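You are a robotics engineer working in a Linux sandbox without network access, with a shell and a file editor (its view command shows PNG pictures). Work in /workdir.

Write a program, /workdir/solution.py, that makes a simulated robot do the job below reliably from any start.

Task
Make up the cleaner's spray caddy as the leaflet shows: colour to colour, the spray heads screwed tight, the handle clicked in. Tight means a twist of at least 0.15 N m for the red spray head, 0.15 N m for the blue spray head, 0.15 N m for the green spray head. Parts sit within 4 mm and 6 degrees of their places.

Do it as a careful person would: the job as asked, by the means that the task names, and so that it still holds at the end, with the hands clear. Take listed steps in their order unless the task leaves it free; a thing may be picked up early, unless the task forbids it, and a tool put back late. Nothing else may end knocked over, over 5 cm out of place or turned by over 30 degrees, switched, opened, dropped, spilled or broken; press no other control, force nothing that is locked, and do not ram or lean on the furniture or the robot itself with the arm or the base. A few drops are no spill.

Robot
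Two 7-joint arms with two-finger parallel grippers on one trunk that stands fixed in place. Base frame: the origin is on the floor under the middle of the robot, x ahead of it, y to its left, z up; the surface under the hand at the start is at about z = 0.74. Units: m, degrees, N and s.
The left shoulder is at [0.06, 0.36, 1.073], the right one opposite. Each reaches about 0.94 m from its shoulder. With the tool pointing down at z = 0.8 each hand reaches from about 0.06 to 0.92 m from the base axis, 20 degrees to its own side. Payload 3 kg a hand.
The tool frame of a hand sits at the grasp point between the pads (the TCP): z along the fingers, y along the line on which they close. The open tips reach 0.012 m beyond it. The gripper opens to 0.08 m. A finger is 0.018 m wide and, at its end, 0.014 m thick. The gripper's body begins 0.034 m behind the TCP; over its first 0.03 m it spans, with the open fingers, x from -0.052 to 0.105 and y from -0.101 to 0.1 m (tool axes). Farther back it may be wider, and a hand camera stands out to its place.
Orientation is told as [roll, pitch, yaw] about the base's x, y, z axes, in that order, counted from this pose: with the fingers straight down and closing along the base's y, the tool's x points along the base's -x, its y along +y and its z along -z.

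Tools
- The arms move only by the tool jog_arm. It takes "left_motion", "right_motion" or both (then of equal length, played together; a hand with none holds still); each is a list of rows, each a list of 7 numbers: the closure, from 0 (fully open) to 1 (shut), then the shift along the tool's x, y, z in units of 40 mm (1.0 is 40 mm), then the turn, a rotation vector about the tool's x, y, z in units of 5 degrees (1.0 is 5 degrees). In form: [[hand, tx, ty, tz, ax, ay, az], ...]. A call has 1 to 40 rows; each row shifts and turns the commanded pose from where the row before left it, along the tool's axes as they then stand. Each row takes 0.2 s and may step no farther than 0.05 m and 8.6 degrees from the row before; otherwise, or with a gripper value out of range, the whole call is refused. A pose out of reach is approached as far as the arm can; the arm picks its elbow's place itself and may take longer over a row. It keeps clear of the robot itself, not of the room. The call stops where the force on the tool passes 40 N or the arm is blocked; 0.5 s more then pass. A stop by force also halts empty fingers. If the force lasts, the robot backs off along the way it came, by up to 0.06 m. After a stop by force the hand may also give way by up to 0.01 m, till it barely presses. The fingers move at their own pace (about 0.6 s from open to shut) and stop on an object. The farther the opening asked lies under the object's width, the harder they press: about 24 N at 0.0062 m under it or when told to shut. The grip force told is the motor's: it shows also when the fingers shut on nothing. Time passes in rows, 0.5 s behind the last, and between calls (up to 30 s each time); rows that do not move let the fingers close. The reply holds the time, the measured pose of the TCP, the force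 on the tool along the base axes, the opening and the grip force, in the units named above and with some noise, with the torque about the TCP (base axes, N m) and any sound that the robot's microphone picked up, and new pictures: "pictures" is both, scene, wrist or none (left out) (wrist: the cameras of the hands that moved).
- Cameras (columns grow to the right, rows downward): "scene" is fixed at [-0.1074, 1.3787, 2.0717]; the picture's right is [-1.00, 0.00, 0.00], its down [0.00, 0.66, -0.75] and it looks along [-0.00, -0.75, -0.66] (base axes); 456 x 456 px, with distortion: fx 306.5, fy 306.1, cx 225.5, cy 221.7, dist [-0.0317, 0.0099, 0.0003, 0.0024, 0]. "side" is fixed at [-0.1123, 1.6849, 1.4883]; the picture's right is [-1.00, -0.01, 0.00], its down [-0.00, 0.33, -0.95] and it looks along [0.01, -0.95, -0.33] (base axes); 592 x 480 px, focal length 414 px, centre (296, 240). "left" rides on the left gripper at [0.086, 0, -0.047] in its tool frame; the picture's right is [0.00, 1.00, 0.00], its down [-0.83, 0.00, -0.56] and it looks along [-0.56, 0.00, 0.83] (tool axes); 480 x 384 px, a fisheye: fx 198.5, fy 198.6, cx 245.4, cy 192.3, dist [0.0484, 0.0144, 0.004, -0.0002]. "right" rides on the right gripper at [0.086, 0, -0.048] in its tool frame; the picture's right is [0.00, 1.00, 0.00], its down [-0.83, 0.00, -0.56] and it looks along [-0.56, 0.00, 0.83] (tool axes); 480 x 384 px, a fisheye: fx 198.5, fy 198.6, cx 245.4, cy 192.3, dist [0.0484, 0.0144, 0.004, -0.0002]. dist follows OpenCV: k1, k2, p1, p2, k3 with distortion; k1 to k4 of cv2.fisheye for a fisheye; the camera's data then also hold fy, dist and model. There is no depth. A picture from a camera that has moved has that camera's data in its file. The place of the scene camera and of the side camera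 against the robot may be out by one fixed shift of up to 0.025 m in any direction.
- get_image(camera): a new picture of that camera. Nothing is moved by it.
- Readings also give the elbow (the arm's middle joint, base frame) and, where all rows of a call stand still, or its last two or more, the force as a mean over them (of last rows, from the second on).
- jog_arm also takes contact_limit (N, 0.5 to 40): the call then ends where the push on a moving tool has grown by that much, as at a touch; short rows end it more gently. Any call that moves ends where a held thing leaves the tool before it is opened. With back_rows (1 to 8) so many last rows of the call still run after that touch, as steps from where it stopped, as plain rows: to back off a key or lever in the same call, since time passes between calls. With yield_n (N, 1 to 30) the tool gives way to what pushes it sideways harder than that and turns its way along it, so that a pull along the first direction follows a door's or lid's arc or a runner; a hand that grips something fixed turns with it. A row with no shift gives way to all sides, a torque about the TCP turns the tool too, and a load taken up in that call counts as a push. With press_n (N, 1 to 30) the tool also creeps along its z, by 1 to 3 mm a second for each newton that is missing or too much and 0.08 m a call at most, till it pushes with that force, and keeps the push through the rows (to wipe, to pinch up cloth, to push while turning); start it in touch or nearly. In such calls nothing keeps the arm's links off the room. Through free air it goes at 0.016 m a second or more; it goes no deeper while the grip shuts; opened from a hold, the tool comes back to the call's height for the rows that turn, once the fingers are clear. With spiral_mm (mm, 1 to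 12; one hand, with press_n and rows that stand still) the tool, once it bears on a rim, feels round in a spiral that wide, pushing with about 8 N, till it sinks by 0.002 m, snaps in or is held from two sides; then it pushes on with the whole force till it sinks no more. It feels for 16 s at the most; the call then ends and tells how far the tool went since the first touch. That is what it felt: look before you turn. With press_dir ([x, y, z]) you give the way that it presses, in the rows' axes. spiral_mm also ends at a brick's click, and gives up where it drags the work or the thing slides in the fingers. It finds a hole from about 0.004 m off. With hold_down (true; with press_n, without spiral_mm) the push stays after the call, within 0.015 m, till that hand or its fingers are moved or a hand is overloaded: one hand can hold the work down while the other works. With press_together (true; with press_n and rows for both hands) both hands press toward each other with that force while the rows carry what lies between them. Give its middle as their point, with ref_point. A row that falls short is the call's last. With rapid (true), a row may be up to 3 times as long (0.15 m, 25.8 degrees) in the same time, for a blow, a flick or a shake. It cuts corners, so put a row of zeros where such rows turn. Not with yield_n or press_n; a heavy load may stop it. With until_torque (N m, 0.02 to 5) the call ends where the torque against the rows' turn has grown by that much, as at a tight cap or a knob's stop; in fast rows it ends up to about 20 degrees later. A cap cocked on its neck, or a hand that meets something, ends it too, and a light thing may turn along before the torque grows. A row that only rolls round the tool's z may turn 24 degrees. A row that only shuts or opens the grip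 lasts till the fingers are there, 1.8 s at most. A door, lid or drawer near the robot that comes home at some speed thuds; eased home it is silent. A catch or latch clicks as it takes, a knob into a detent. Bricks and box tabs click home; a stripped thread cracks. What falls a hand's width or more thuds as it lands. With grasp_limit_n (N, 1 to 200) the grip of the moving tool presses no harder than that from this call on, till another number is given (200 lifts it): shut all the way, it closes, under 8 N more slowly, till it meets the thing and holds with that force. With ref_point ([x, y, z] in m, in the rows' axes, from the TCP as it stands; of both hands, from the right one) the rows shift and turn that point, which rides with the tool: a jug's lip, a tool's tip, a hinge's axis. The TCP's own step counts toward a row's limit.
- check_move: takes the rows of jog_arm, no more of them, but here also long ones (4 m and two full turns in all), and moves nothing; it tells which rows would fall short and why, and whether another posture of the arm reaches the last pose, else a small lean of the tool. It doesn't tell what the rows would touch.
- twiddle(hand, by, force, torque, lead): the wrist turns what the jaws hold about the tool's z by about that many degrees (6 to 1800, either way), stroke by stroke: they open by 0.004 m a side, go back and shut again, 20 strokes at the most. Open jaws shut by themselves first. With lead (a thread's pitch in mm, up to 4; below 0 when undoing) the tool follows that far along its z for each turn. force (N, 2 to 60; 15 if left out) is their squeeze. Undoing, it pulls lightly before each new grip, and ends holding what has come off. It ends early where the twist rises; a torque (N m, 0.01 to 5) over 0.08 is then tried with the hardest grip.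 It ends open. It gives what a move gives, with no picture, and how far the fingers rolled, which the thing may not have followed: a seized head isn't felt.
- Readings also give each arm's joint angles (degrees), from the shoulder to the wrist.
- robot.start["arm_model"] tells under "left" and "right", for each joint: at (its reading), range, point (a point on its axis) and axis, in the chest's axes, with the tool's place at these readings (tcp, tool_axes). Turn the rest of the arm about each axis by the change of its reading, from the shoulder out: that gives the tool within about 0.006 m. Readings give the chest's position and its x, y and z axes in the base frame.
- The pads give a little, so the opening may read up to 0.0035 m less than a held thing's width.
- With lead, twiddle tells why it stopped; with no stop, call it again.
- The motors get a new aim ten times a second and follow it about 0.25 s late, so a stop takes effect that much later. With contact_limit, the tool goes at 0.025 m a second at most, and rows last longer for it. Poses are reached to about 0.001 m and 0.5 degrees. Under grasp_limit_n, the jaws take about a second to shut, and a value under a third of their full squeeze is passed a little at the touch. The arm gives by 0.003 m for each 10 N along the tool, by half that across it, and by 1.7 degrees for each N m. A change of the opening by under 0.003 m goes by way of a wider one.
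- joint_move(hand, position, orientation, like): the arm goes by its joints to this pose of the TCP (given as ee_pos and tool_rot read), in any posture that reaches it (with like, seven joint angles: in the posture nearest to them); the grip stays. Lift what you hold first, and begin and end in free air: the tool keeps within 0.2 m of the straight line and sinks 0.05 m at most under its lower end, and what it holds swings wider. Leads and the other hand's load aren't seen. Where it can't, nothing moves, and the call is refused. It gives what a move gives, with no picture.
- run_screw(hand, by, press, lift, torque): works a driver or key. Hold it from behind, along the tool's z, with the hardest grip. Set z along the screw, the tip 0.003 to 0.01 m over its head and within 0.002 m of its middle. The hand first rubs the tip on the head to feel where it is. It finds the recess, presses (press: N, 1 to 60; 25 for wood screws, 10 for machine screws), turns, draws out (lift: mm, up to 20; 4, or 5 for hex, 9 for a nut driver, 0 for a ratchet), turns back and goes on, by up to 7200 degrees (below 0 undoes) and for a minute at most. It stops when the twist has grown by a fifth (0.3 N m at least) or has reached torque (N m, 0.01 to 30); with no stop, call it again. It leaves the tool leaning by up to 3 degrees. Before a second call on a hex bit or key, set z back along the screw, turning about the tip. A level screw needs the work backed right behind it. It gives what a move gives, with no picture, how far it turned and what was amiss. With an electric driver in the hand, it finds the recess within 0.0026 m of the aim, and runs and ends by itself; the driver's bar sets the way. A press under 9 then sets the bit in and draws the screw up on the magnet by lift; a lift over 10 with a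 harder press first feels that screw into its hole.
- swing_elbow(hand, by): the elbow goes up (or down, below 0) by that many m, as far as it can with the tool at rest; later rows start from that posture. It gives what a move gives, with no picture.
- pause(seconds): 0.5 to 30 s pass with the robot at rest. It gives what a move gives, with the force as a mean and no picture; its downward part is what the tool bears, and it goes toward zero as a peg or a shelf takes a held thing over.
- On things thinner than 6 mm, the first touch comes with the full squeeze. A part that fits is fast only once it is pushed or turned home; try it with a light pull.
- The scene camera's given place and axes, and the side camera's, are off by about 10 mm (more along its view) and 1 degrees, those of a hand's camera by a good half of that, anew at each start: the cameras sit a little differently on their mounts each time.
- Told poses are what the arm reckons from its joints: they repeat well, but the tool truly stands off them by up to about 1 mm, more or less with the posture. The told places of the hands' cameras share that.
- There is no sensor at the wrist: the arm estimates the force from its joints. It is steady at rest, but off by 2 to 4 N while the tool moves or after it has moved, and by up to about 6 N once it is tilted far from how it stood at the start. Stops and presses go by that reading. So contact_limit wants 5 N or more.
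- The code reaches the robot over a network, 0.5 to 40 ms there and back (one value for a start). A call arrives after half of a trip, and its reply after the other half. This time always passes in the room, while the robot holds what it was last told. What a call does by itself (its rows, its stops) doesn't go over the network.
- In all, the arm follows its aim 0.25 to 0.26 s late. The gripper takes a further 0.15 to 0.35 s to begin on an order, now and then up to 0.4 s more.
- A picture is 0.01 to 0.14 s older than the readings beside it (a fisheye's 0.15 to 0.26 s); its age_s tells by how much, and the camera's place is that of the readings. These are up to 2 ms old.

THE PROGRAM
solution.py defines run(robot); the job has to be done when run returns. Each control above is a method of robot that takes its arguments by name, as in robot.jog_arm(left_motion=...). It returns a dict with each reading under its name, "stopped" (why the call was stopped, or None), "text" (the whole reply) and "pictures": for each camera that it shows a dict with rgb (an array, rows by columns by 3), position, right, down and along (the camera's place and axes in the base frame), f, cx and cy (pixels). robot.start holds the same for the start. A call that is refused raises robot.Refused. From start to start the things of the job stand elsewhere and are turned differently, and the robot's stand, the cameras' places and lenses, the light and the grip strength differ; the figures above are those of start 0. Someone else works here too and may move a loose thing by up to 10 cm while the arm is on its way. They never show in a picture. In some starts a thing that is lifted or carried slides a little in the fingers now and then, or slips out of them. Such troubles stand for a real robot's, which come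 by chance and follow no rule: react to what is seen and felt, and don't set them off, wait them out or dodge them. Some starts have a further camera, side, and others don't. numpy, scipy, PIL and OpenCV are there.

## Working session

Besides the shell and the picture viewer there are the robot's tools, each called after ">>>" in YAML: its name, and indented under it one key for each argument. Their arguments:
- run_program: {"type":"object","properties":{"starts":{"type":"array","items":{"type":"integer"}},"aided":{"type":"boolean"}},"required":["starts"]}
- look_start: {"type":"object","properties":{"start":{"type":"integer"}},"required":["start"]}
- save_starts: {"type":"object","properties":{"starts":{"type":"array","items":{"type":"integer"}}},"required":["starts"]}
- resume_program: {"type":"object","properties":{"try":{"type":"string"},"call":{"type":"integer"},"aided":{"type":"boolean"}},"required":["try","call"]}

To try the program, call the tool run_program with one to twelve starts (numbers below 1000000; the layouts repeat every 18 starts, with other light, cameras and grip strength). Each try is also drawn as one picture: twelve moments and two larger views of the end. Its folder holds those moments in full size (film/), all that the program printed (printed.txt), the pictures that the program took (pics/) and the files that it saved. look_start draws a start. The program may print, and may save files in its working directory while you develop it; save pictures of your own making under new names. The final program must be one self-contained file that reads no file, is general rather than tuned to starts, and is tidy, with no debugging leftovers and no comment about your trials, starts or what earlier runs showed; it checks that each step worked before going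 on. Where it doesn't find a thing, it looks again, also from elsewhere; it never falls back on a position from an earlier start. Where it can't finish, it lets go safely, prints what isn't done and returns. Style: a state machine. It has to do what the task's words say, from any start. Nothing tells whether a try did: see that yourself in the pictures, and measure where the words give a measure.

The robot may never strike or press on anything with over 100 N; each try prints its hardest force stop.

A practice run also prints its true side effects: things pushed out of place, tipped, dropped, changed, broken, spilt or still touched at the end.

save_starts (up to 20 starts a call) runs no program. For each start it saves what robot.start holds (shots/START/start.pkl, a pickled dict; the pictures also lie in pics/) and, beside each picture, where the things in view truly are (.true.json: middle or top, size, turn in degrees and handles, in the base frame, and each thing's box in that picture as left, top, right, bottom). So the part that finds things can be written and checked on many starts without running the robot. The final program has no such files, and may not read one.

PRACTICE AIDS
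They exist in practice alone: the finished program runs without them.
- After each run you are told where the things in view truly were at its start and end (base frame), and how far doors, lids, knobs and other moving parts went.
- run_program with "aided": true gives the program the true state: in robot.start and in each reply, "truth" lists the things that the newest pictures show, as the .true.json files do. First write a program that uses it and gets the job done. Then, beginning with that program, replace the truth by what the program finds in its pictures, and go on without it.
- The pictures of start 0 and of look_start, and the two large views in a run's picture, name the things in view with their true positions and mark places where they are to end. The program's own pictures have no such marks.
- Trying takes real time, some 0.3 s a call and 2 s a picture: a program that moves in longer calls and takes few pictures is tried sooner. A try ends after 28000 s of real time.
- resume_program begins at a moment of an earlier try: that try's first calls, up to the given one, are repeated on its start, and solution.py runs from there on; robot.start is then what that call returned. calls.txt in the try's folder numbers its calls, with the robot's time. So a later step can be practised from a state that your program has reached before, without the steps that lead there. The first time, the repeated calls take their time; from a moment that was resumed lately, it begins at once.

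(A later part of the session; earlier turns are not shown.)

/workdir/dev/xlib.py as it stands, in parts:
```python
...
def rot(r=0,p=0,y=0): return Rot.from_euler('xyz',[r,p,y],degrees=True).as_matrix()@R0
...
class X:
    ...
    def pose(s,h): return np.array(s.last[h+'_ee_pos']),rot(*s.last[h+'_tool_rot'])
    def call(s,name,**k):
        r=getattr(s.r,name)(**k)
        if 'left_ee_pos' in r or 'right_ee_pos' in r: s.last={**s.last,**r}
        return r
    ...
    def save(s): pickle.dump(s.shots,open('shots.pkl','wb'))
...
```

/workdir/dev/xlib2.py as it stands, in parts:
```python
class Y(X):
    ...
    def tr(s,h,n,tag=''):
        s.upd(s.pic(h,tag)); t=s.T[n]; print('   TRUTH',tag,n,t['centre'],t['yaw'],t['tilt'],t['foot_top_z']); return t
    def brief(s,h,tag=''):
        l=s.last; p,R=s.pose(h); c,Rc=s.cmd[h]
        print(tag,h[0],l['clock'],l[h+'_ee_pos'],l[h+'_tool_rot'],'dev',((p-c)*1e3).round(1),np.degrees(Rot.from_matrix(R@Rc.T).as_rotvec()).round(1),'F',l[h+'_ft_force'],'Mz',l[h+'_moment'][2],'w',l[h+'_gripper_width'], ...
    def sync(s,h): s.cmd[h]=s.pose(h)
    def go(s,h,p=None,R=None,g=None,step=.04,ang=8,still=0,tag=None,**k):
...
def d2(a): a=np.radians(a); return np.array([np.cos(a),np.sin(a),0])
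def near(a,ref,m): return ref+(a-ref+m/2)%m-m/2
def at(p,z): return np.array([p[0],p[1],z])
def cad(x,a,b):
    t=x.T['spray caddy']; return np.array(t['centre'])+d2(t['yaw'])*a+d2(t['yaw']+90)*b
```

>>> resume_program:
  try: "007_start0"
  call: 97
  aided: true

```text
start 0: the program ran to its end; ended at 230 s after 48 calls; force stops 0; side effects: head blue is still touched; picture: runs/008_start0/film.png
truly, at the start (base frame, m): spray caddy middle [0.602, -0.114, 0.761], turned 166.0 degrees; red label bottle middle [0.651, 0.175, 0.806], turned -76.0 degrees; red refill middle [0.723, -0.275, 0.803], turned -90.0 degrees; blue label bottle middle [0.732, 0.082, 0.806], turned -176.0 degrees; blue refill middle [0.593, -0.275, 0.803], turned -90.0 degrees; green label bottle middle [0.473, 0.135, 0.806], turned 98.0 degrees; green refill middle [0.658, -0.275, 0.803], turned -90.0 degrees; keyboard brush middle [0.788, -0.275, 0.81], turned -90.0 degrees; small yellow squeegee middle [0.8, -0.36, 0.801], turned 0.0 degrees; red spray head middle [0.82, 0.185, 0.769], turned 79.0 degrees; blue spray head middle [0.754, 0.335, 0.769], turned 66.0 degrees; green spray head middle [0.816, 0.05, 0.769], turned -101.0 degrees; black carrying handle middle [0.645, -0.36, 0.817], turned 0.0 degrees; thumb nut middle [0.625, 0.39, 0.748], turned 90.0 degrees; thumb nut middle [0.685, 0.39, 0.748], turned 90.0 degrees; yellow network insert middle [0.745, 0.39, 0.755], turned -90.0 degrees
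truly, at the end (base frame, m): spray caddy middle [0.601, -0.115, 0.761], turned 166.0 degrees; red label bottle middle [0.718, -0.102, 0.812], turned -105.0 degrees; red refill middle [0.719, -0.101, 0.837], turned -34.0 degrees; blue label bottle middle [0.613, -0.078, 0.815], turned 166.0 degrees; blue refill middle [0.615, -0.08, 0.839], turned -29.0 degrees; green label bottle middle [0.505, -0.048, 0.812], turned 76.0 degrees; green refill middle [0.505, -0.048, 0.837], turned -31.0 degrees; keyboard brush middle [0.788, -0.275, 0.81], turned -90.0 degrees; small yellow squeegee middle [0.8, -0.36, 0.801], turned 0.0 degrees; red spray head middle [0.82, 0.185, 0.769], turned 79.0 degrees; blue spray head middle [0.626, -0.094, 0.897], turned 43.0 degrees; green spray head middle [0.816, 0.05, 0.769], turned -101.0 degrees; black carrying handle middle [0.645, -0.36, 0.817], turned 0.0 degrees; leaflet middle [0.974, -0.05, 0.873], turned -90.0 degrees
.06, 0.897], 165.0, 0)]
-135 [0.6067, -0.0729, 0.9135] [0.1, -0.2, -135.0] [-1.9, 1.0, 5.3] [0.09, -0.07, 0.02] None [] [([0.597, -0.112, 0.761], 167.0, 0), ([0.606, -0.073, 0.812], 167.0, 0), ([0.616, -0.063, 0.897], 135.0, 0)]
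-165 [0.6066, -0.0728, 0.9132] [0.2, 0.1, -165.0] [-0.3, -0.1, 5.6] [-0.05, 0.11, -0.11] None [] [([0.597, -0.112, 0.761], 167.0, 0), ([0.606, -0.073, 0.812], 166.0, 0), ([0.619, -0.069, 0.897], 105.0, 0)]
-195 [0.607, -0.0729, 0.913] [0.3, 0.0, 165.1] [-0.3, -0.6, 6.3] [0.05, 0.25, 0.08] None [] [([0.597, -0.112, 0.761], 167.0, 0), ([0.606, -0.072, 0.812], 167.0, 0), ([0.62, -0.076, 0.896], 75.0, 0)]
-225 [0.6064, -0.0728, 0.9128] [0.1, 0.1, 135.0] [-2.3, -1.0, 3.6] [-0.14, 0.05, -0.25] None [] [([0.597, -0.112, 0.761], 167.0, 0), ([0.606, -0.072, 0.812], 166.0, 0), ([0.616, -0.082, 0.896], 45.0, 0)]
   TRUTH free blue spray head [0.616, -0.082, 0.896] 45.0 0 [0.867, 0.925]
regrip l 210.1 [0.6066, -0.072, 0.9092] [0.4, -0.2, -44.9] dev [ 0.3  0.8 -3.6] [ 0.1 -0.4  0.1] F [0.2, 0.4, -1.8] Mz -0.15 w 0.0258 24.2 []
-75 [0.6065, -0.0732, 0.9086] [0.3, 0.0, -75.2] [-0.5, 0.5, 6.4] [0.14, 0.15, -0.06] None [] [([0.597, -0.112, 0.761], 167.0, 0), ([0.606, -0.072, 0.813], 166.0, 0), ([0.61, -0.086, 0.896], 15.0, 0)]
-105 [0.6065, -0.0729, 0.9084] [0.2, -0.1, -104.7] [-2.1, -0.5, 4.1] [0.11, -0.17, -0.01] None [] [([0.597, -0.112, 0.761], 167.0, 0), ([0.606, -0.072, 0.813], 166.0, 0), ([0.603, -0.086, 0.896], -15.0, 0)]
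-135 [0.6064, -0.0724, 0.9081] [0.3, 0.2, -134.7] [-3.3, 1.8, 5.8] [0.04, -0.17, -0.03] None [] [([0.597, -0.112, 0.761], 167.0, 0), ([0.606, -0.072, 0.813], 166.0, 0), ([0.597, -0.082, 0.896], -45.0, 0)]
-165 [0.606, -0.0724, 0.9078] [0.2, 0.4, -164.8] [-2.6, 1.5, 5.5] [-0.15, -0.01, 0.02] None [] [([0.597, -0.112, 0.761], 167.0, 0), ([0.606, -0.072, 0.812], 166.0, 0), ([0.593, -0.076, 0.895], -75.0, 0)]
-195 [0.6069, -0.0729, 0.9077] [0.0, 0.1, 165.2] [-1.6, 0.6, 5.2] [0.18, 0.13, -0.13] None [] [([0.597, -0.112, 0.761], 167.0, 0), ([0.607, -0.072, 0.813], 166.0, 1), ([0.594, -0.069, 0.895], -105.0, 1)]
-225 [0.6059, -0.0725, 0.9073] [-0.2, 0.4, 135.0] [-1.6, 1.0, 4.9] [0.02, -0.14, 0.01] None [] [([0.597, -0.112, 0.761], 167.0, 0), ([0.606, -0.073, 0.812], 166.0, 0), ([0.597, -0.063, 0.895], -135.0, 0)]
   TRUTH free blue spray head [0.596, -0.062, 0.895] -135.0 0 [0.866, 0.924]
regrip l 230.2 [0.6057, -0.0724, 0.9042] [-0.3, 0.4, -45.3] dev [-0.6  0.4 -3.1] [ 0.1  0.5 -0.3] F [-4.9, 0.5, 0.8] Mz -0.04 w 0.0237 24.3 []
```

```bash
cd /workdir; cat runs/008*/printed.txt | cut -c1-250 | head -24
```

```text
above l 159.4 [0.6044, -0.0743, 0.9398] [0.3, -0.1, 44.6] dev [-0.3  0.1 -0.2] [ 0.3  0.1 -0.4] F [-0.7, 0.0, -0.3] Mz -0.08 w 0.0237 24.3 []
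   TRUTH above blue spray head [0.616, -0.063, 0.92] 134.0 0 [0.891, 0.949]
down l 162.2 [0.6047, -0.0745, 0.9202] [0.3, -0.1, 44.7] dev [-0.  -0.1 20.2] [ 0.3  0.1 -0.3] F [-1.6, 0.2, -0.3] Mz 0.14 w 0.0237 24.2 ["stopped in row 12 (left hand): the force on the tool changed by as much as was asked; the commanded pose now li
   TRUTH down blue spray head [0.616, -0.063, 0.9] 134.0 0 [0.871, 0.929]
press l 164.9 [0.6049, -0.0747, 0.92] [0.3, -0.1, 44.7] dev [ 0.2 -0.2 -0.2] [0. 0. 0.] F [-1.6, 1.2, 5.6] Mz 0.11 w 0.0237 23.8 []
   TRUTH down blue spray head [0.617, -0.063, 0.9] 134.0 0 [0.871, 0.929]
15 [0.6043, -0.074, 0.9198] [0.3, 0.1, 15.1] [-1.1, 0.5, 4.8] [0.22, 0.09, 0.0] None [] [([0.597, -0.112, 0.761], 167.0, 0), ([0.606, -0.073, 0.812], 167.0, 0), ([0.62, -0.069, 0.9], 105.0, 0)]
-15 [0.6043, -0.0725, 0.9195] [0.2, 0.1, -15.3] [-1.2, 2.3, 5.5] [-0.02, -0.02, 0.05] None [] [([0.597, -0.112, 0.761], 167.0, 0), ([0.606, -0.073, 0.812], 167.0, 0), ([0.62, -0.077, 0.899], 74.0, 0)]
-45 [0.6046, -0.0717, 0.9193] [0.1, 0.1, -45.2] [-1.2, 1.3, 5.1] [0.13, 0.02, -0.04] None [] [([0.597, -0.112, 0.761], 167.0, 0), ([0.606, -0.073, 0.812], 167.0, 0), ([0.616, -0.083, 0.899], 45.0, 0)]
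-75 [0.6058, -0.0708, 0.9189] [0.0, 0.0, -75.3] [-1.0, 0.1, 6.8] [0.02, 0.01, 0.05] None [] [([0.597, -0.112, 0.761], 167.0, 0), ([0.606, -0.073, 0.812], 167.0, 0), ([0.61, -0.086, 0.899], 15.0, 0)]
-105 [0.6067, -0.0711, 0.9188] [0.1, 0.0, -104.9] [-1.0, 1.9, 3.5] [0.01, -0.01, 0.07] None [] [([0.597, -0.112, 0.761], 167.0, 0), ([0.606, -0.073, 0.812], 167.0, 0), ([0.603, -0.086, 0.899], -15.0, 0)]
-135 [0.6078, -0.0713, 0.9184] [0.1, -0.1, -135.1] [-1.4, 1.6, 4.9] [-0.15, -0.02, -0.08] None [] [([0.597, -0.112, 0.761], 167.0, 0), ([0.606, -0.073, 0.812], 167.0, 0), ([0.597, -0.083, 0.898], -45.0, 0)]
-165 [0.6084, -0.0726, 0.9182] [0.0, 0.0, -165.1] [-1.1, 1.1, 5.9] [0.26, -0.02, 0.09] None [] [([0.597, -0.112, 0.761], 167.0, 0), ([0.606, -0.073, 0.812], 167.0, 0), ([0.593, -0.077, 0.898], -75.0, 0)]
-195 [0.6084, -0.074, 0.9179] [0.0, 0.0, 164.9] [-1.7, 0.0, 3.5] [0.15, 0.02, -0.08] None [] [([0.597, -0.112, 0.761], 167.0, 0), ([0.606, -0.073, 0.812], 167.0, 0), ([0.593, -0.069, 0.898], -105.0, 0)]
-225 [0.6076, -0.075, 0.9179] [0.0, -0.1, 134.7] [-1.7, 3.1, 6.6] [0.06, -0.26, -0.16] None [] [([0.597, -0.112, 0.761], 167.0, 0), ([0.606, -0.073, 0.812], 167.0, 0), ([0.597, -0.063, 0.898], -135.0, 0)]
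   TRUTH free blue spray head [0.597, -0.063, 0.898] -135.0 0 [0.869, 0.927]
regrip l 190.1 [0.6062, -0.0719, 0.9153] [0.2, -0.2, -45.1] dev [-0.1  0.9 -2.6] [-0.  -0.3 -0.1] F [-1.2, 0.7, -1.6] Mz -0.06 w 0.0237 23.6 []
-75 [0.6069, -0.0728, 0.9143] [0.0, 0.1, -75.0] [-2.2, 2.5, 7.9] [-0.01, -0.05, -0.02] None [] [([0.597, -0.112, 0.761], 167.0, 0), ([0.606, -0.073, 0.813], 166.0, 1), ([0.603, -0.06, 0.898], -165.0, 1)]
-105 [0.6069, -0.0727, 0.914] [0.1, -0.1, -104.9] [-3.3, 1.8, 5.4] [0.2, -0.12, -0.04] None [] [([0.597, -0.112, 0.761], 167.0, 0), ([0.606, -0.073, 0.813], 166.0, 0), ([0.61, -0.06, 0.897], 165.0, 0)]
-135 [0.6067, -0.0729, 0.9135] [0.1, -0.2, -135.0] [-1.9, 1.0, 5.3] [0.09, -0.07, 0.02] None [] [([0.597, -0.112, 0.761], 167.0, 0), ([0.606, -0.073, 0.812], 167.0, 0), ([0.616, -0.063, 0.897], 135.0, 0)]
-165 [0.6066, -0.0728, 0.9132] [0.2, 0.1, -165.0] [-0.3, -0.1, 5.6] [-0.05, 0.11, -0.11] None [] [([0.597, -0.112, 0.761], 167.0, 0), ([0.606, -0.073, 0.812], 166.0, 0), ([0.619, -0.069, 0.897], 105.0, 0)]
-195 [0.607, -0.0729, 0.913] [0.3, 0.0, 165.1] [-0.3, -0.6, 6.3] [0.05, 0.25, 0.08] None [] [([0.597, -0.112, 0.761], 167.0, 0), ([0.606, -0.072, 0.812], 167.0, 0), ([0.62, -0.076, 0.896], 75.0, 0)]
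-225 [0.6064, -0.0728, 0.9128] [0.1, 0.1, 135.0] [-2.3, -1.0, 3.6] [-0.14, 0.05, -0.25] None [] [([0.597, -0.112, 0.761], 167.0, 0), ([0.606, -0.072, 0.812], 166.0, 0), ([0.616, -0.082, 0.896], 45.0, 0)]
   TRUTH free blue spray head [0.616, -0.082, 0.896] 45.0 0 [0.867, 0.925]
```

```bash
cd /workdir; tail -4 runs/008*/calls.txt; cat > dev/e8.py <<'E'
def run(robot):
    x=Y(robot); h='left'; c='blue'; n=c+' spray head'
    P=np.array([.6063,-.0728,0]); yw=-45; x.g[h]=.3
    x.go(h,at(P,.912),rot(0,0,yw),step=.02); x.go(h,g=1,still=3,tag='regrip')
    for st in [15]*3+[5]*30:
        yw-=st
        r=x.call('jog_arm',left_motion=[[1,0,0,.003/72/.04/2,0,0,.5]]*(st*2//5)); x.sync(h); t=[t for t in r['truth'] if t['name'] in(n,'spray caddy','blue label bottle')]
        print(yw,r['left_ee_pos'][2],r['left_tool_rot'][2],r['left_ft_force'],r['left_moment'][2],r['left_gripper_width'],[l for l in r['text'].split('\n') if not l.startswith(('left','right','clock','chest'))],*[(a['centre'],a['yaw']) for a in t])
    x.go(h,g=.3,still=2); x.go(h,at(P,.96)); x.tr(h,n,'free')
    x.save()
E
cat dev/xlib.py dev/xlib2.py dev/e8.py > solution.py
```

```text
142 226.1 s jog_arm
143 227.6 s jog_arm
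144 228.5 s jog_arm
145 230.2 s jog_arm
```

>>> resume_program:
  try: "008_start0"
  call: 143
  aided: true

```text
start 0: the program ran to its end; ended at 266 s after 38 calls; force stops 0; side effects: none; picture: runs/009_start0/film.png
truly, at the start (base frame, m): spray caddy middle [0.602, -0.114, 0.761], turned 166.0 degrees; red label bottle middle [0.651, 0.175, 0.806], turned -76.0 degrees; red refill middle [0.723, -0.275, 0.803], turned -90.0 degrees; blue label bottle middle [0.732, 0.082, 0.806], turned -176.0 degrees; blue refill middle [0.593, -0.275, 0.803], turned -90.0 degrees; green label bottle middle [0.473, 0.135, 0.806], turned 98.0 degrees; green refill middle [0.658, -0.275, 0.803], turned -90.0 degrees; keyboard brush middle [0.788, -0.275, 0.81], turned -90.0 degrees; small yellow squeegee middle [0.8, -0.36, 0.801], turned 0.0 degrees; red spray head middle [0.82, 0.185, 0.769], turned 79.0 degrees; blue spray head middle [0.754, 0.335, 0.769], turned 66.0 degrees; green spray head middle [0.816, 0.05, 0.769], turned -101.0 degrees; black carrying handle middle [0.645, -0.36, 0.817], turned 0.0 degrees; thumb nut middle [0.625, 0.39, 0.748], turned 90.0 degrees; thumb nut middle [0.685, 0.39, 0.748], turned 90.0 degrees; yellow network insert middle [0.745, 0.39, 0.755], turned -90.0 degrees
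truly, at the end (base frame, m): spray caddy middle [0.591, -0.108, 0.761], turned 171.0 degrees; red label bottle middle [0.706, -0.086, 0.812], turned -99.0 degrees; red refill middle [0.705, -0.086, 0.837], turned -27.0 degrees; blue label bottle middle [0.598, -0.068, 0.812], turned 171.0 degrees; green label bottle middle [0.489, -0.05, 0.812], turned 81.0 degrees; green refill middle [0.49, -0.05, 0.837], turned -25.0 degrees; keyboard brush middle [0.788, -0.275, 0.81], turned -90.0 degrees; small yellow squeegee middle [0.8, -0.36, 0.801], turned 0.0 degrees; red spray head middle [0.82, 0.185, 0.769], turned 79.0 degrees; blue spray head middle [0.591, -0.056, 0.895], turned -150.0 degrees; green spray head middle [0.816, 0.05, 0.769], turned -101.0 degrees; black carrying handle middle [0.645, -0.36, 0.817], turned 0.0 degrees; leaflet middle [0.974, -0.05, 0.873], turned -90.0 degrees
([0.596, -0.078, 0.816], 170.0) ([0.577, -0.084, 0.897], -70.0)
-165 0.9126 -165.1 [4.0, -0.7, -1.6] 0.03 0.0237 [] ([0.592, -0.116, 0.761], 170.0) ([0.595, -0.076, 0.816], 170.0) ([0.576, -0.081, 0.897], -75.0)
-170 0.9127 -170.2 [2.1, 1.6, 0.0] 0.01 0.0237 [] ([0.591, -0.115, 0.761], 171.0) ([0.594, -0.075, 0.816], 170.0) ([0.575, -0.079, 0.897], -80.0)
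-175 0.9126 -175.3 [3.0, -1.4, -0.8] 0.16 0.0237 [] ([0.591, -0.114, 0.761], 171.0) ([0.594, -0.074, 0.816], 171.0) ([0.575, -0.076, 0.897], -85.0)
-180 0.9125 179.8 [4.0, 0.6, -0.1] 0.03 0.0237 [] ([0.59, -0.114, 0.761], 171.0) ([0.594, -0.073, 0.816], 171.0) ([0.575, -0.073, 0.897], -90.0)
-185 0.9124 174.8 [1.7, -2.3, -2.4] 0.02 0.0237 [] ([0.59, -0.113, 0.761], 171.0) ([0.594, -0.072, 0.816], 171.0) ([0.575, -0.07, 0.897], -95.0)
-190 0.9124 169.8 [2.6, -2.6, 0.2] -0.04 0.0237 [] ([0.59, -0.113, 0.761], 171.0) ([0.594, -0.071, 0.816], 171.0) ([0.575, -0.068, 0.897], -100.0)
-195 0.9123 164.7 [2.2, -1.4, -1.8] -0.14 0.0237 [] ([0.59, -0.112, 0.761], 171.0) ([0.594, -0.07, 0.816], 171.0) ([0.576, -0.065, 0.897], -105.0)
-200 0.9123 160.0 [1.3, -2.9, -1.4] -0.13 0.0237 [] ([0.59, -0.112, 0.761], 171.0) ([0.594, -0.07, 0.816], 171.0) ([0.576, -0.063, 0.897], -110.0)
-205 0.9123 154.7 [0.2, -2.7, -0.9] -0.08 0.0237 [] ([0.59, -0.112, 0.761], 171.0) ([0.594, -0.069, 0.816], 171.0) ([0.577, -0.06, 0.897], -115.0)
-210 0.9127 150.0 [1.3, -1.9, -0.4] -0.09 0.0237 [] ([0.59, -0.112, 0.761], 171.0) ([0.594, -0.069, 0.816], 172.0) ([0.578, -0.058, 0.897], -120.0)
-215 0.9126 144.9 [-1.1, -4.1, 0.1] -0.24 0.0237 [] ([0.59, -0.112, 0.761], 171.0) ([0.594, -0.069, 0.816], 172.0) ([0.579, -0.056, 0.897], -125.0)
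-220 0.9127 140.0 [-1.6, -2.9, -0.6] -0.16 0.0237 [] ([0.59, -0.112, 0.761], 171.0) ([0.594, -0.069, 0.816], 172.0) ([0.58, -0.054, 0.897], -130.0)
-225 0.9126 134.8 [-1.9, -3.8, -1.0] -0.11 0.0237 [] ([0.59, -0.111, 0.761], 171.0) ([0.595, -0.067, 0.816], 171.0) ([0.582, -0.052, 0.897], -135.0)
-230 0.9121 129.8 [-3.7, -3.3, -2.0] -0.19 0.0237 [] ([0.59, -0.11, 0.761], 171.0) ([0.596, -0.066, 0.816], 171.0) ([0.585, -0.05, 0.897], -140.0)
-235 0.9124 124.9 [-3.0, -2.6, -0.9] -0.19 0.0237 [] ([0.59, -0.109, 0.761], 171.0) ([0.596, -0.066, 0.816], 171.0) ([0.586, -0.048, 0.897], -145.0)
-240 0.9122 119.8 [-3.5, -4.7, -1.6] -0.16 0.0237 [] ([0.591, -0.108, 0.761], 171.0) ([0.597, -0.064, 0.816], 171.0) ([0.589, -0.047, 0.897], -150.0)
   TRUTH free blue spray head [0.591, -0.056, 0.895] -150.0 0 [0.866, 0.924]
```

```bash
cd /workdir; cat runs/009*/printed.txt | cut -c1-250 | head -22
```

```text
regrip l 230.4 [0.606, -0.0728, 0.9122] [0.1, 0.1, -45.5] dev [-0.3  0.   0.2] [ 0.1 -0.  -0.5] F [-0.9, -1.3, -1.4] Mz -0.02 w 0.0237 24.2 []
-60 0.9125 -60.1 [0.3, 2.6, -3.0] -0.13 0.0237 [] ([0.604, -0.118, 0.761], 166.0) ([0.615, -0.081, 0.815], 166.0) ([0.623, -0.098, 0.897], 30.0)
-75 0.9135 -74.9 [2.5, 3.7, -0.3] 0.04 0.0237 [] ([0.604, -0.118, 0.762], 166.0) ([0.614, -0.082, 0.816], 166.0) ([0.617, -0.101, 0.898], 15.0)
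-90 0.9126 -90.2 [1.8, 6.0, -0.5] 0.03 0.0237 [] ([0.601, -0.121, 0.762], 167.0) ([0.61, -0.084, 0.815], 167.0) ([0.608, -0.103, 0.897], 0.0)
-95 0.9125 -95.2 [0.6, 3.0, 0.8] 0.12 0.0237 [] ([0.601, -0.121, 0.762], 167.0) ([0.609, -0.084, 0.815], 167.0) ([0.605, -0.102, 0.897], -5.0)
-100 0.9126 -99.9 [4.7, 1.5, -0.7] 0.1 0.0237 [] ([0.601, -0.121, 0.762], 167.0) ([0.608, -0.084, 0.815], 167.0) ([0.603, -0.102, 0.897], -10.0)
-105 0.9123 -105.1 [3.9, 3.3, -1.2] 0.06 0.0237 [] ([0.601, -0.121, 0.761], 167.0) ([0.607, -0.084, 0.815], 167.0) ([0.6, -0.102, 0.897], -15.0)
-110 0.9127 -110.0 [2.1, 1.4, -1.1] 0.13 0.0237 [] ([0.6, -0.121, 0.762], 167.0) ([0.606, -0.084, 0.815], 167.0) ([0.598, -0.101, 0.897], -20.0)
-115 0.9126 -115.3 [1.5, 1.5, 0.1] -0.01 0.0237 [] ([0.599, -0.121, 0.761], 167.0) ([0.605, -0.084, 0.815], 167.0) ([0.595, -0.101, 0.897], -25.0)
-120 0.9123 -120.3 [3.3, 1.9, -0.3] -0.04 0.0237 [] ([0.598, -0.122, 0.761], 168.0) ([0.604, -0.084, 0.815], 168.0) ([0.592, -0.1, 0.897], -30.0)
-125 0.9127 -125.3 [2.0, 1.5, -1.0] -0.07 0.0237 [] ([0.598, -0.122, 0.761], 168.0) ([0.603, -0.084, 0.815], 168.0) ([0.59, -0.099, 0.897], -35.0)
-130 0.9128 -130.2 [3.6, 0.9, -0.5] -0.08 0.0237 [] ([0.597, -0.121, 0.761], 168.0) ([0.602, -0.083, 0.815], 168.0) ([0.587, -0.097, 0.897], -40.0)
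-135 0.9129 -135.3 [2.7, -0.1, -2.5] 0.0 0.0237 [] ([0.595, -0.121, 0.761], 169.0) ([0.6, -0.082, 0.816], 168.0) ([0.584, -0.095, 0.897], -45.0)
-140 0.9128 -140.3 [4.2, -1.3, 1.0] 0.02 0.0237 [] ([0.595, -0.121, 0.761], 169.0) ([0.6, -0.082, 0.816], 168.0) ([0.583, -0.093, 0.897], -50.0)
-145 0.9128 -145.1 [3.2, -0.4, -0.4] -0.1 0.0237 [] ([0.594, -0.12, 0.761], 169.0) ([0.599, -0.081, 0.816], 169.0) ([0.582, -0.091, 0.897], -55.0)
-150 0.9128 -150.1 [4.3, 0.2, 3.0] -0.2 0.0237 [] ([0.593, -0.119, 0.761], 169.0) ([0.598, -0.08, 0.816], 169.0) ([0.58, -0.089, 0.897], -60.0)
-155 0.9127 -155.1 [3.7, 0.0, -2.5] -0.08 0.0237 [] ([0.592, -0.118, 0.761], 170.0) ([0.597, -0.078, 0.816], 170.0) ([0.578, -0.086, 0.897], -65.0)
-160 0.9127 -160.1 [6.6, -1.8, -0.7] -0.04 0.0237 [] ([0.592, -0.117, 0.761], 170.0) ([0.596, -0.078, 0.816], 170.0) ([0.577, -0.084, 0.897], -70.0)
-165 0.9126 -165.1 [4.0, -0.7, -1.6] 0.03 0.0237 [] ([0.592, -0.116, 0.761], 170.0) ([0.595, -0.076, 0.816], 170.0) ([0.576, -0.081, 0.897], -75.0)
-170 0.9127 -170.2 [2.1, 1.6, 0.0] 0.01 0.0237 [] ([0.591, -0.115, 0.761], 171.0) ([0.594, -0.075, 0.816], 170.0) ([0.575, -0.079, 0.897], -80.0)
-175 0.9126 -175.3 [3.0, -1.4, -0.8] 0.16 0.0237 [] ([0.591, -0.114, 0.761], 171.0) ([0.594, -0.074, 0.816], 171.0) ([0.575, -0.076, 0.897], -85.0)
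-180 0.9125 179.8 [4.0, 0.6, -0.1] 0.03 0.0237 [] ([0.59, -0.114, 0.761], 171.0) ([0.594, -0.073, 0.816], 171.0) ([0.575, -0.073, 0.897], -90.0)
```

```bash
cd /workdir; tail -1 runs/009*/calls.txt; sed -i 's/P=np.array(\[.6063,-.0728,0\]); yw=-45; x.g\[h\]=.3/P=np.array([.598,-.068,0]); yw=-60; x.g[h]=.3; x.go(h,None,rot(0,0,-150)); x.go(h,at(P,.96),rot(0,0,yw))/; s/\[15\]\*3+\[5\]\*30/[5]*36/; s/in(n,.spray caddy.,.blue label bottle.)/in(n,"spray caddy")/' dev/e8.py; cat dev/xlib.py dev/xlib2.py dev/e8.py > solution.py
```

```text
181 266.0 s get_image
```

>>> resume_program:
  try: "009_start0"
  call: 181
  aided: true

```text
start 0: the program ran to its end; ended at 310 s after 43 calls; force stops 0; side effects: none; picture: runs/010_start0/film.png
truly, at the start (base frame, m): spray caddy middle [0.602, -0.114, 0.761], turned 166.0 degrees; red label bottle middle [0.651, 0.175, 0.806], turned -76.0 degrees; red refill middle [0.723, -0.275, 0.803], turned -90.0 degrees; blue label bottle middle [0.732, 0.082, 0.806], turned -176.0 degrees; blue refill middle [0.593, -0.275, 0.803], turned -90.0 degrees; green label bottle middle [0.473, 0.135, 0.806], turned 98.0 degrees; green refill middle [0.658, -0.275, 0.803], turned -90.0 degrees; keyboard brush middle [0.788, -0.275, 0.81], turned -90.0 degrees; small yellow squeegee middle [0.8, -0.36, 0.801], turned 0.0 degrees; red spray head middle [0.82, 0.185, 0.769], turned 79.0 degrees; blue spray head middle [0.754, 0.335, 0.769], turned 66.0 degrees; green spray head middle [0.816, 0.05, 0.769], turned -101.0 degrees; black carrying handle middle [0.645, -0.36, 0.817], turned 0.0 degrees; thumb nut middle [0.625, 0.39, 0.748], turned 90.0 degrees; thumb nut middle [0.685, 0.39, 0.748], turned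 90.0 degrees; yellow network insert middle [0.745, 0.39, 0.755], turned -90.0 degrees
truly, at the end (base frame, m): spray caddy middle [0.565, -0.085, 0.761], turned 121.0 degrees; red label bottle middle [0.657, -0.159, 0.812], turned -149.0 degrees; red refill middle [0.657, -0.158, 0.837], turned -76.0 degrees; blue label bottle middle [0.6, -0.064, 0.812], turned 120.0 degrees; green label bottle middle [0.542, 0.03, 0.812], turned 31.0 degrees; green refill middle [0.542, 0.029, 0.837], turned -70.0 degrees; keyboard brush middle [0.788, -0.275, 0.81], turned -90.0 degrees; small yellow squeegee middle [0.8, -0.36, 0.801], turned 0.0 degrees; red spray head middle [0.82, 0.185, 0.769], turned 79.0 degrees; blue spray head middle [0.612, -0.071, 0.894], turned 60.0 degrees; green spray head middle [0.816, 0.05, 0.769], turned -101.0 degrees; black carrying handle middle [0.645, -0.36, 0.817], turned 0.0 degrees; leaflet middle [0.974, -0.05, 0.873], turned -90.0 degrees
171.0) ([0.608, -0.058, 0.894], 135.0)
-140 0.9117 -139.7 [-2.3, -1.8, -0.4] 0.04 0.0237 [] ([0.591, -0.108, 0.761], 171.0) ([0.609, -0.059, 0.894], 130.0)
-145 0.9116 -144.3 [-0.3, -0.8, -1.9] 0.04 0.0237 [] ([0.591, -0.108, 0.761], 171.0) ([0.61, -0.059, 0.894], 126.0)
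-150 0.9117 -148.9 [-1.7, 2.6, 0.0] 0.4 0.0237 [] ([0.591, -0.108, 0.761], 171.0) ([0.61, -0.06, 0.894], 122.0)
-155 0.9118 -154.0 [0.0, -1.0, -2.0] 0.57 0.0244 [] ([0.591, -0.108, 0.761], 170.0) ([0.61, -0.061, 0.894], 119.0)
-160 0.9119 -158.6 [0.1, -0.6, -1.0] 0.62 0.0253 [] ([0.591, -0.108, 0.761], 169.0) ([0.611, -0.061, 0.895], 118.0)
-165 0.9121 -163.9 [1.3, 0.7, -1.2] 0.61 0.0265 [] ([0.59, -0.108, 0.761], 168.0) ([0.611, -0.062, 0.895], 115.0)
-170 0.9123 -168.5 [-1.0, -0.7, -1.4] 0.61 0.0271 [] ([0.589, -0.109, 0.761], 166.0) ([0.611, -0.063, 0.895], 113.0)
-175 0.9126 -173.8 [0.4, -0.5, -1.7] 0.55 0.0281 [] ([0.587, -0.109, 0.761], 163.0) ([0.611, -0.064, 0.895], 110.0)
-180 0.9127 -178.4 [1.7, -0.7, 1.5] 0.65 0.0288 [] ([0.585, -0.109, 0.761], 161.0) ([0.61, -0.065, 0.895], 107.0)
-185 0.9127 176.5 [0.6, -2.5, 1.7] 0.71 0.0294 [] ([0.583, -0.108, 0.761], 158.0) ([0.61, -0.066, 0.895], 103.0)
-190 0.9126 171.4 [0.8, -1.7, -1.7] 0.61 0.0304 [] ([0.58, -0.107, 0.761], 156.0) ([0.61, -0.066, 0.895], 100.0)
-195 0.9126 166.3 [-0.3, -2.7, -1.7] 0.64 0.0308 [] ([0.578, -0.106, 0.761], 152.0) ([0.61, -0.067, 0.895], 96.0)
-200 0.9126 161.2 [-0.1, -1.7, -1.1] 0.54 0.0315 [] ([0.575, -0.104, 0.761], 149.0) ([0.61, -0.067, 0.895], 92.0)
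-205 0.9126 156.3 [-0.3, -0.5, -1.6] 0.66 0.032 [] ([0.573, -0.103, 0.761], 145.0) ([0.61, -0.068, 0.895], 88.0)
-210 0.9126 151.4 [1.0, -0.7, -0.3] 0.65 0.0322 [] ([0.571, -0.1, 0.761], 141.0) ([0.609, -0.069, 0.895], 83.0)
-215 0.9126 147.1 [2.0, -3.9, -0.8] 0.91 0.0324 [] ([0.57, -0.098, 0.761], 139.0) ([0.61, -0.069, 0.895], 80.0)
-220 0.9125 142.0 [2.4, 2.1, -0.7] 1.02 0.0336 [] ([0.569, -0.096, 0.761], 137.0) ([0.61, -0.069, 0.895], 77.0)
-225 0.9124 136.7 [1.8, 2.4, -0.5] 1.08 0.0338 [] ([0.568, -0.091, 0.761], 132.0) ([0.61, -0.069, 0.895], 72.0)
-230 0.9123 132.1 [3.5, 3.1, -1.3] 1.15 0.0347 [] ([0.568, -0.09, 0.761], 130.0) ([0.611, -0.07, 0.895], 69.0)
-235 0.9122 126.7 [3.6, 3.6, -1.0] 0.75 0.035 [] ([0.566, -0.087, 0.761], 125.0) ([0.61, -0.071, 0.895], 64.0)
-240 0.9122 121.9 [3.3, 1.7, -0.1] 0.91 0.0352 [] ([0.565, -0.085, 0.761], 121.0) ([0.61, -0.072, 0.895], 59.0)
   TRUTH free blue spray head [0.612, -0.071, 0.894] 60.0 0 [0.865, 0.923]
```

```bash
cd /workdir; cat runs/010*/printed.txt | cut -c1-250 | head -22
```

```text
regrip l 274.6 [0.5985, -0.0673, 0.9122] [0.1, -0.1, -60.1] dev [0.5 0.7 0.2] [-0.  -0.1 -0.1] F [0.1, -1.1, -0.6] Mz 0.0 w 0.0237 24.0 []
-65 0.9122 -64.7 [-0.6, 0.1, -0.9] 0.11 0.0237 [] ([0.591, -0.108, 0.761], 171.0) ([0.593, -0.055, 0.895], -155.0)
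-70 0.9121 -69.8 [0.1, -1.5, -1.4] 0.02 0.0237 [] ([0.591, -0.108, 0.761], 171.0) ([0.594, -0.055, 0.895], -160.0)
-75 0.9121 -74.7 [-1.2, 0.1, -0.3] -0.18 0.0237 [] ([0.591, -0.108, 0.761], 171.0) ([0.595, -0.054, 0.895], -165.0)
-80 0.912 -80.0 [-0.7, 0.4, -0.5] -0.03 0.0237 [] ([0.591, -0.108, 0.761], 171.0) ([0.596, -0.054, 0.895], -170.0)
-85 0.912 -85.2 [-1.1, 0.4, -0.8] -0.15 0.0237 [] ([0.591, -0.108, 0.761], 171.0) ([0.597, -0.054, 0.895], -175.0)
-90 0.9119 -89.7 [-0.7, 0.5, 0.0] -0.13 0.0237 [] ([0.591, -0.108, 0.761], 171.0) ([0.598, -0.054, 0.894], -180.0)
-95 0.9118 -94.9 [-0.7, 0.8, -0.5] -0.26 0.0237 [] ([0.591, -0.108, 0.761], 171.0) ([0.6, -0.054, 0.895], 175.0)
-100 0.9117 -100.1 [-1.6, 0.3, -0.3] -0.15 0.0237 [] ([0.591, -0.108, 0.761], 171.0) ([0.601, -0.054, 0.894], 170.0)
-105 0.9116 -105.2 [-2.2, 0.7, -1.3] -0.07 0.0237 [] ([0.591, -0.108, 0.761], 171.0) ([0.602, -0.054, 0.894], 165.0)
-110 0.9117 -110.1 [-2.1, -1.7, -0.3] -0.05 0.0237 [] ([0.591, -0.108, 0.761], 171.0) ([0.604, -0.054, 0.894], 160.0)
-115 0.9121 -115.0 [1.3, -1.1, -2.2] -0.04 0.0237 [] ([0.591, -0.108, 0.761], 171.0) ([0.605, -0.055, 0.895], 155.0)
-120 0.9121 -119.9 [-0.2, 0.9, -2.0] -0.1 0.0237 [] ([0.591, -0.108, 0.761], 171.0) ([0.606, -0.055, 0.895], 150.0)
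-125 0.9115 -125.1 [-1.3, -2.2, -1.2] -0.05 0.0237 [] ([0.591, -0.108, 0.761], 171.0) ([0.606, -0.056, 0.894], 145.0)
-130 0.9118 -130.0 [-0.6, -0.1, 0.1] -0.14 0.0237 [] ([0.591, -0.108, 0.761], 171.0) ([0.607, -0.057, 0.894], 140.0)
-135 0.9118 -134.9 [-2.4, -0.4, -1.1] -0.13 0.0237 [] ([0.591, -0.108, 0.761], 171.0) ([0.608, -0.058, 0.894], 135.0)
-140 0.9117 -139.7 [-2.3, -1.8, -0.4] 0.04 0.0237 [] ([0.591, -0.108, 0.761], 171.0) ([0.609, -0.059, 0.894], 130.0)
-145 0.9116 -144.3 [-0.3, -0.8, -1.9] 0.04 0.0237 [] ([0.591, -0.108, 0.761], 171.0) ([0.61, -0.059, 0.894], 126.0)
-150 0.9117 -148.9 [-1.7, 2.6, 0.0] 0.4 0.0237 [] ([0.591, -0.108, 0.761], 171.0) ([0.61, -0.06, 0.894], 122.0)
-155 0.9118 -154.0 [0.0, -1.0, -2.0] 0.57 0.0244 [] ([0.591, -0.108, 0.761], 170.0) ([0.61, -0.061, 0.894], 119.0)
-160 0.9119 -158.6 [0.1, -0.6, -1.0] 0.62 0.0253 [] ([0.591, -0.108, 0.761], 169.0) ([0.611, -0.061, 0.895], 118.0)
-165 0.9121 -163.9 [1.3, 0.7, -1.2] 0.61 0.0265 [] ([0.59, -0.108, 0.761], 168.0) ([0.611, -0.062, 0.895], 115.0)
```

```bash
cd /workdir
cat > dev/e9.py <<'E'
def run(robot):
    x=Y(robot); h='left'
    for c,a0,ang in (('blue',90,4),('red',-20,8)):
        n=c+' spray head'; t=x.T[n]; a=t['yaw']-90; R=rot(0,0,a); H=np.array(t['centre'])-d2(a)*.0143
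        x.go(h,at(H,.96),R,g=.3); x.go(h,at(H,.9))
        x.go(h,at(H,.789),step=.02); x.go(h,g=1,still=3,tag='grip'); x.go(h,at(H,.96),step=.02); x.go(h,[.6,.1,1.03])
        P=np.array(x.T[('blue' if c=='blue' else 'green')+' refill']['centre']); yw=a0; x.go(h,at(P,1.03),rot(0,0,yw)); x.go(h,at(P,.955),step=.02,still=5,tag='above'); x.tr(h,n,'above')
        x.go(h,at(P,.90),step=.002,contact_limit=6,tag='down'); x.tr(h,n,'down')
        if x.pose(h)[0][2]>.924: x.go(h,press_n=5,spiral_mm=3,still=3,tag='spiral'); x.tr(h,n,'down'); print(x.T['spray caddy'])
        P=x.pose(h)[0]; tot=0
        for k in range(6):
            y0=x.last['left_tool_rot'][2]
            r=x.call('jog_arm',left_motion=[[1,0,0,.003*ang/360/.04,0,0,ang/5]]*(90//ang)+[[1,0,0,0,0,0,90%ang/5]],until_torque=.4)
            if not r['stopped']: r=x.call('jog_arm',left_motion=[[1,0,0,.003*ang/360/.04,0,0,ang/5]]*(90//ang)+[[1,0,0,0,0,0,90%ang/5]],until_torque=.4)
            x.sync(h); tot+=(y0-x.last['left_tool_rot'][2]+10)%360-10; x.brief(h,'turn %d'%tot)
            z=x.pose(h)[0][2]
            x.go(h,g=.3,still=2); x.go(h,at(P,z+.04)); x.tr(h,n,'free')
            if r['stopped']: break
            x.go(h,None,rot(0,0,yw-90),ang=8); x.go(h,None,rot(0,0,yw),ang=20); x.go(h,at(P,z),step=.02); x.go(h,g=1,still=3,tag='regrip')
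        print(x.T['spray caddy']); x.go(h,at(P,1.02)); x.go(h,None,rot(0,0,-20))
    x.go('left',[.45,.5,1.1],rot())
    h='right'; cy=x.T['spray caddy']['yaw']
    for n,zg,loc,yw in (('black carrying handle',.878,(0,.023),near(cy,0,180)),('small yellow squeegee',.842,(.1,.057),near(cy,0,180)),('keyboard brush',.866,(-.111,.057),0)):
        t=x.T[n]
        x.go(h,at(t['centre'],1.05),rot(),g=.4); x.go(h,at(t['centre'],.93)); x.tr(h,n,'pre')
        x.go(h,at(t['centre'],zg),step=.02); x.go(h,g=1,still=3,tag='grip'); x.go(h,at(t['centre'],1.1),step=.02); x.tr(h,n,'lifted')
        P=cad(x,*loc); x.go(h,at(P,1.1),rot(0,0,yw)); x.go(h,at(P,zg+.045),step=.02,still=5,tag='above'); x.tr(h,n,'above')
        r=x.go(h,at(P,zg-.003),step=.003,contact_limit=6,tag='insert'); x.tr(h,n,'in')
        if x.pose(h)[0][2]>zg+.034: x.go(h,press_n=6,spiral_mm=3,still=3,tag='spiral')
        if 'handle' in n:
            for f in (12,20,28): x.go(h,at(x.pose(h)[0],zg-.01),step=.002,contact_limit=f,tag='push'); x.tr(h,n,'in')
        x.go(h,g=.4,still=2); x.go(h,at(P,1.0)); x.tr(h,n,'done')
    x.save()
E
cat dev/xlib.py dev/xlib2.py dev/e9.py > solution.py
```

```text
(no output)
```

>>> resume_program:
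  try: "006_start0"
  call: 88
  aided: true

```text
start 0: the program ran to its end; ended at 513 s after 186 calls; force stops 0; side effects: head red is still touched; picture: runs/011_start0/film.png
truly, at the start (base frame, m): spray caddy middle [0.602, -0.114, 0.761], turned 166.0 degrees; red label bottle middle [0.651, 0.175, 0.806], turned -76.0 degrees; red refill middle [0.723, -0.275, 0.803], turned -90.0 degrees; blue label bottle middle [0.732, 0.082, 0.806], turned -176.0 degrees; blue refill middle [0.593, -0.275, 0.803], turned -90.0 degrees; green label bottle middle [0.473, 0.135, 0.806], turned 98.0 degrees; green refill middle [0.658, -0.275, 0.803], turned -90.0 degrees; keyboard brush middle [0.788, -0.275, 0.81], turned -90.0 degrees; small yellow squeegee middle [0.8, -0.36, 0.801], turned 0.0 degrees; red spray head middle [0.82, 0.185, 0.769], turned 79.0 degrees; blue spray head middle [0.754, 0.335, 0.769], turned 66.0 degrees; green spray head middle [0.816, 0.05, 0.769], turned -101.0 degrees; black carrying handle middle [0.645, -0.36, 0.817], turned 0.0 degrees; thumb nut middle [0.625, 0.39, 0.748], turned 90.0 degrees; thumb nut middle [0.685, 0.39, 0.748], turned 90.0 degrees; yellow network insert middle [0.745, 0.39, 0.755], turned -90.0 degrees
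truly, at the end (base frame, m): spray caddy middle [0.597, -0.112, 0.761], turned 167.0 degrees; red label bottle middle [0.713, -0.097, 0.812], turned -104.0 degrees; red refill middle [0.713, -0.096, 0.837], turned -14.0 degrees; blue label bottle middle [0.606, -0.072, 0.812], turned 167.0 degrees; green label bottle middle [0.498, -0.047, 0.812], turned 77.0 degrees; keyboard brush middle [0.691, -0.192, 0.811], turned -90.0 degrees; small yellow squeegee middle [0.487, -0.145, 0.802], turned -13.0 degrees; red spray head middle [0.46, 0.5, 1.08], turned 90.0 degrees; blue spray head middle [0.602, -0.085, 0.894], turned -14.0 degrees; green spray head middle [0.816, 0.05, 0.769], turned -101.0 degrees; black carrying handle middle [0.595, -0.2, 0.795], turned -8.0 degrees; leaflet middle [0.974, -0.05, 0.873], turned -90.0 degrees; white charger middle [0.64, 0.47, 0.775], turned 0.0 degrees; thumb nut middle [0.625, 0.39, 0.748], turned 90.0 degrees; black charger middle [0.715, 0.47, 0.78], turned 0.0 degrees; thumb nut middle [0.685, 0.39, 0.748], turned 90.0 degrees
hand): the force on the tool changed by as much as was asked; the commanded pose now lies on the row's lin"]
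   TRUTH in black carrying handle [0.596, -0.135, 0.874] -12.0 2 [0.801, 0.946]
push r 467.2 [0.595, -0.1369, 0.9339] [2.0, -0.4, -11.9] dev [ 0.8 -0.3 65.9] [-0.1  0.2  0.1] F [0.1, -1.6, 1.7] Mz 0.03 w 0.0177 24.0 ["stopped in row 9 (right hand): the force on the tool changed by as much as was asked; the commanded pose now lies on the row's lin"]
   TRUTH in black carrying handle [0.597, -0.135, 0.873] -12.0 2 [0.801, 0.946]
   TRUTH done black carrying handle [0.595, -0.204, 0.802] -8.0 80 [0.78, 0.823]
   TRUTH pre small yellow squeegee [0.8, -0.36, 0.801] 0.0 0 [0.745, 0.857]
grip r 476.0 [0.7989, -0.36, 0.8428] [-0.5, -0.1, -0.1] dev [-1.1  0.   0.8] [-0.5 -0.1 -0.1] F [0.0, -1.3, -0.1] Mz 0.09 w 0.011 24.0 []
   TRUTH lifted small yellow squeegee [0.8, -0.358, 1.058] 0.0 1 [1.002, 1.114]
above r 485.5 [0.4851, -0.1446, 0.8857] [-0.5, -0.1, -12.9] dev [-1.6  0.4 -1.3] [-0.5  0.   0.1] F [-0.2, 0.7, 0.3] Mz 0.07 w 0.011 23.8 []
   TRUTH above small yellow squeegee [0.487, -0.145, 0.844] -13.0 1 [0.788, 0.9]
insert r 488.3 [0.486, -0.1444, 0.8611] [-0.1, 0.0, -12.9] dev [-0.7  0.6 22.1] [-0.1  0.   0.1] F [-0.9, -1.0, 2.4] Mz 0.1 w 0.011 24.2 ["stopped in row 11 (right hand): the force on the tool changed by as much as was asked; the commanded pose now lies on the row's li"]
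   TRUTH in small yellow squeegee [0.487, -0.145, 0.819] -13.0 1 [0.763, 0.876]
   TRUTH done small yellow squeegee [0.487, -0.145, 0.802] -13.0 0 [0.746, 0.858]
   TRUTH pre keyboard brush [0.788, -0.275, 0.81] -90.0 0 [0.745, 0.875]
grip r 497.9 [0.7873, -0.2757, 0.8661] [-0.2, 0.1, -0.3] dev [-0.7 -0.7  0.1] [-0.2  0.1 -0.3] F [0.3, -0.6, -0.7] Mz 0.02 w 0.0244 23.3 []
   TRUTH lifted keyboard brush [0.788, -0.275, 1.044] -90.0 1 [0.979, 1.109]
above r 505.7 [0.6919, -0.1935, 0.9105] [-0.2, 0.1, -0.3] dev [-0.4 -1.  -0.5] [-0.2  0.1 -0.3] F [-0.6, -0.8, -0.5] Mz 0.05 w 0.0244 24.1 []
   TRUTH above keyboard brush [0.692, -0.193, 0.854] -90.0 1 [0.789, 0.92]
insert r 509.9 [0.6921, -0.1933, 0.8672] [-0.2, 0.1, -0.3] dev [-0.2 -0.8  4.2] [-0.2  0.1 -0.3] F [-0.2, -0.5, 0.6] Mz 0.06 w 0.0244 23.9 ["stopped in row 17 (right hand): the force on the tool changed by as much as was asked; the commanded pose now lies on the row's li"]
   TRUTH in keyboard brush [0.692, -0.193, 0.811] -90.0 1 [0.746, 0.876]
   TRUTH done keyboard brush [0.691, -0.192, 0.811] -90.0 0 [0.746, 0.876]
```

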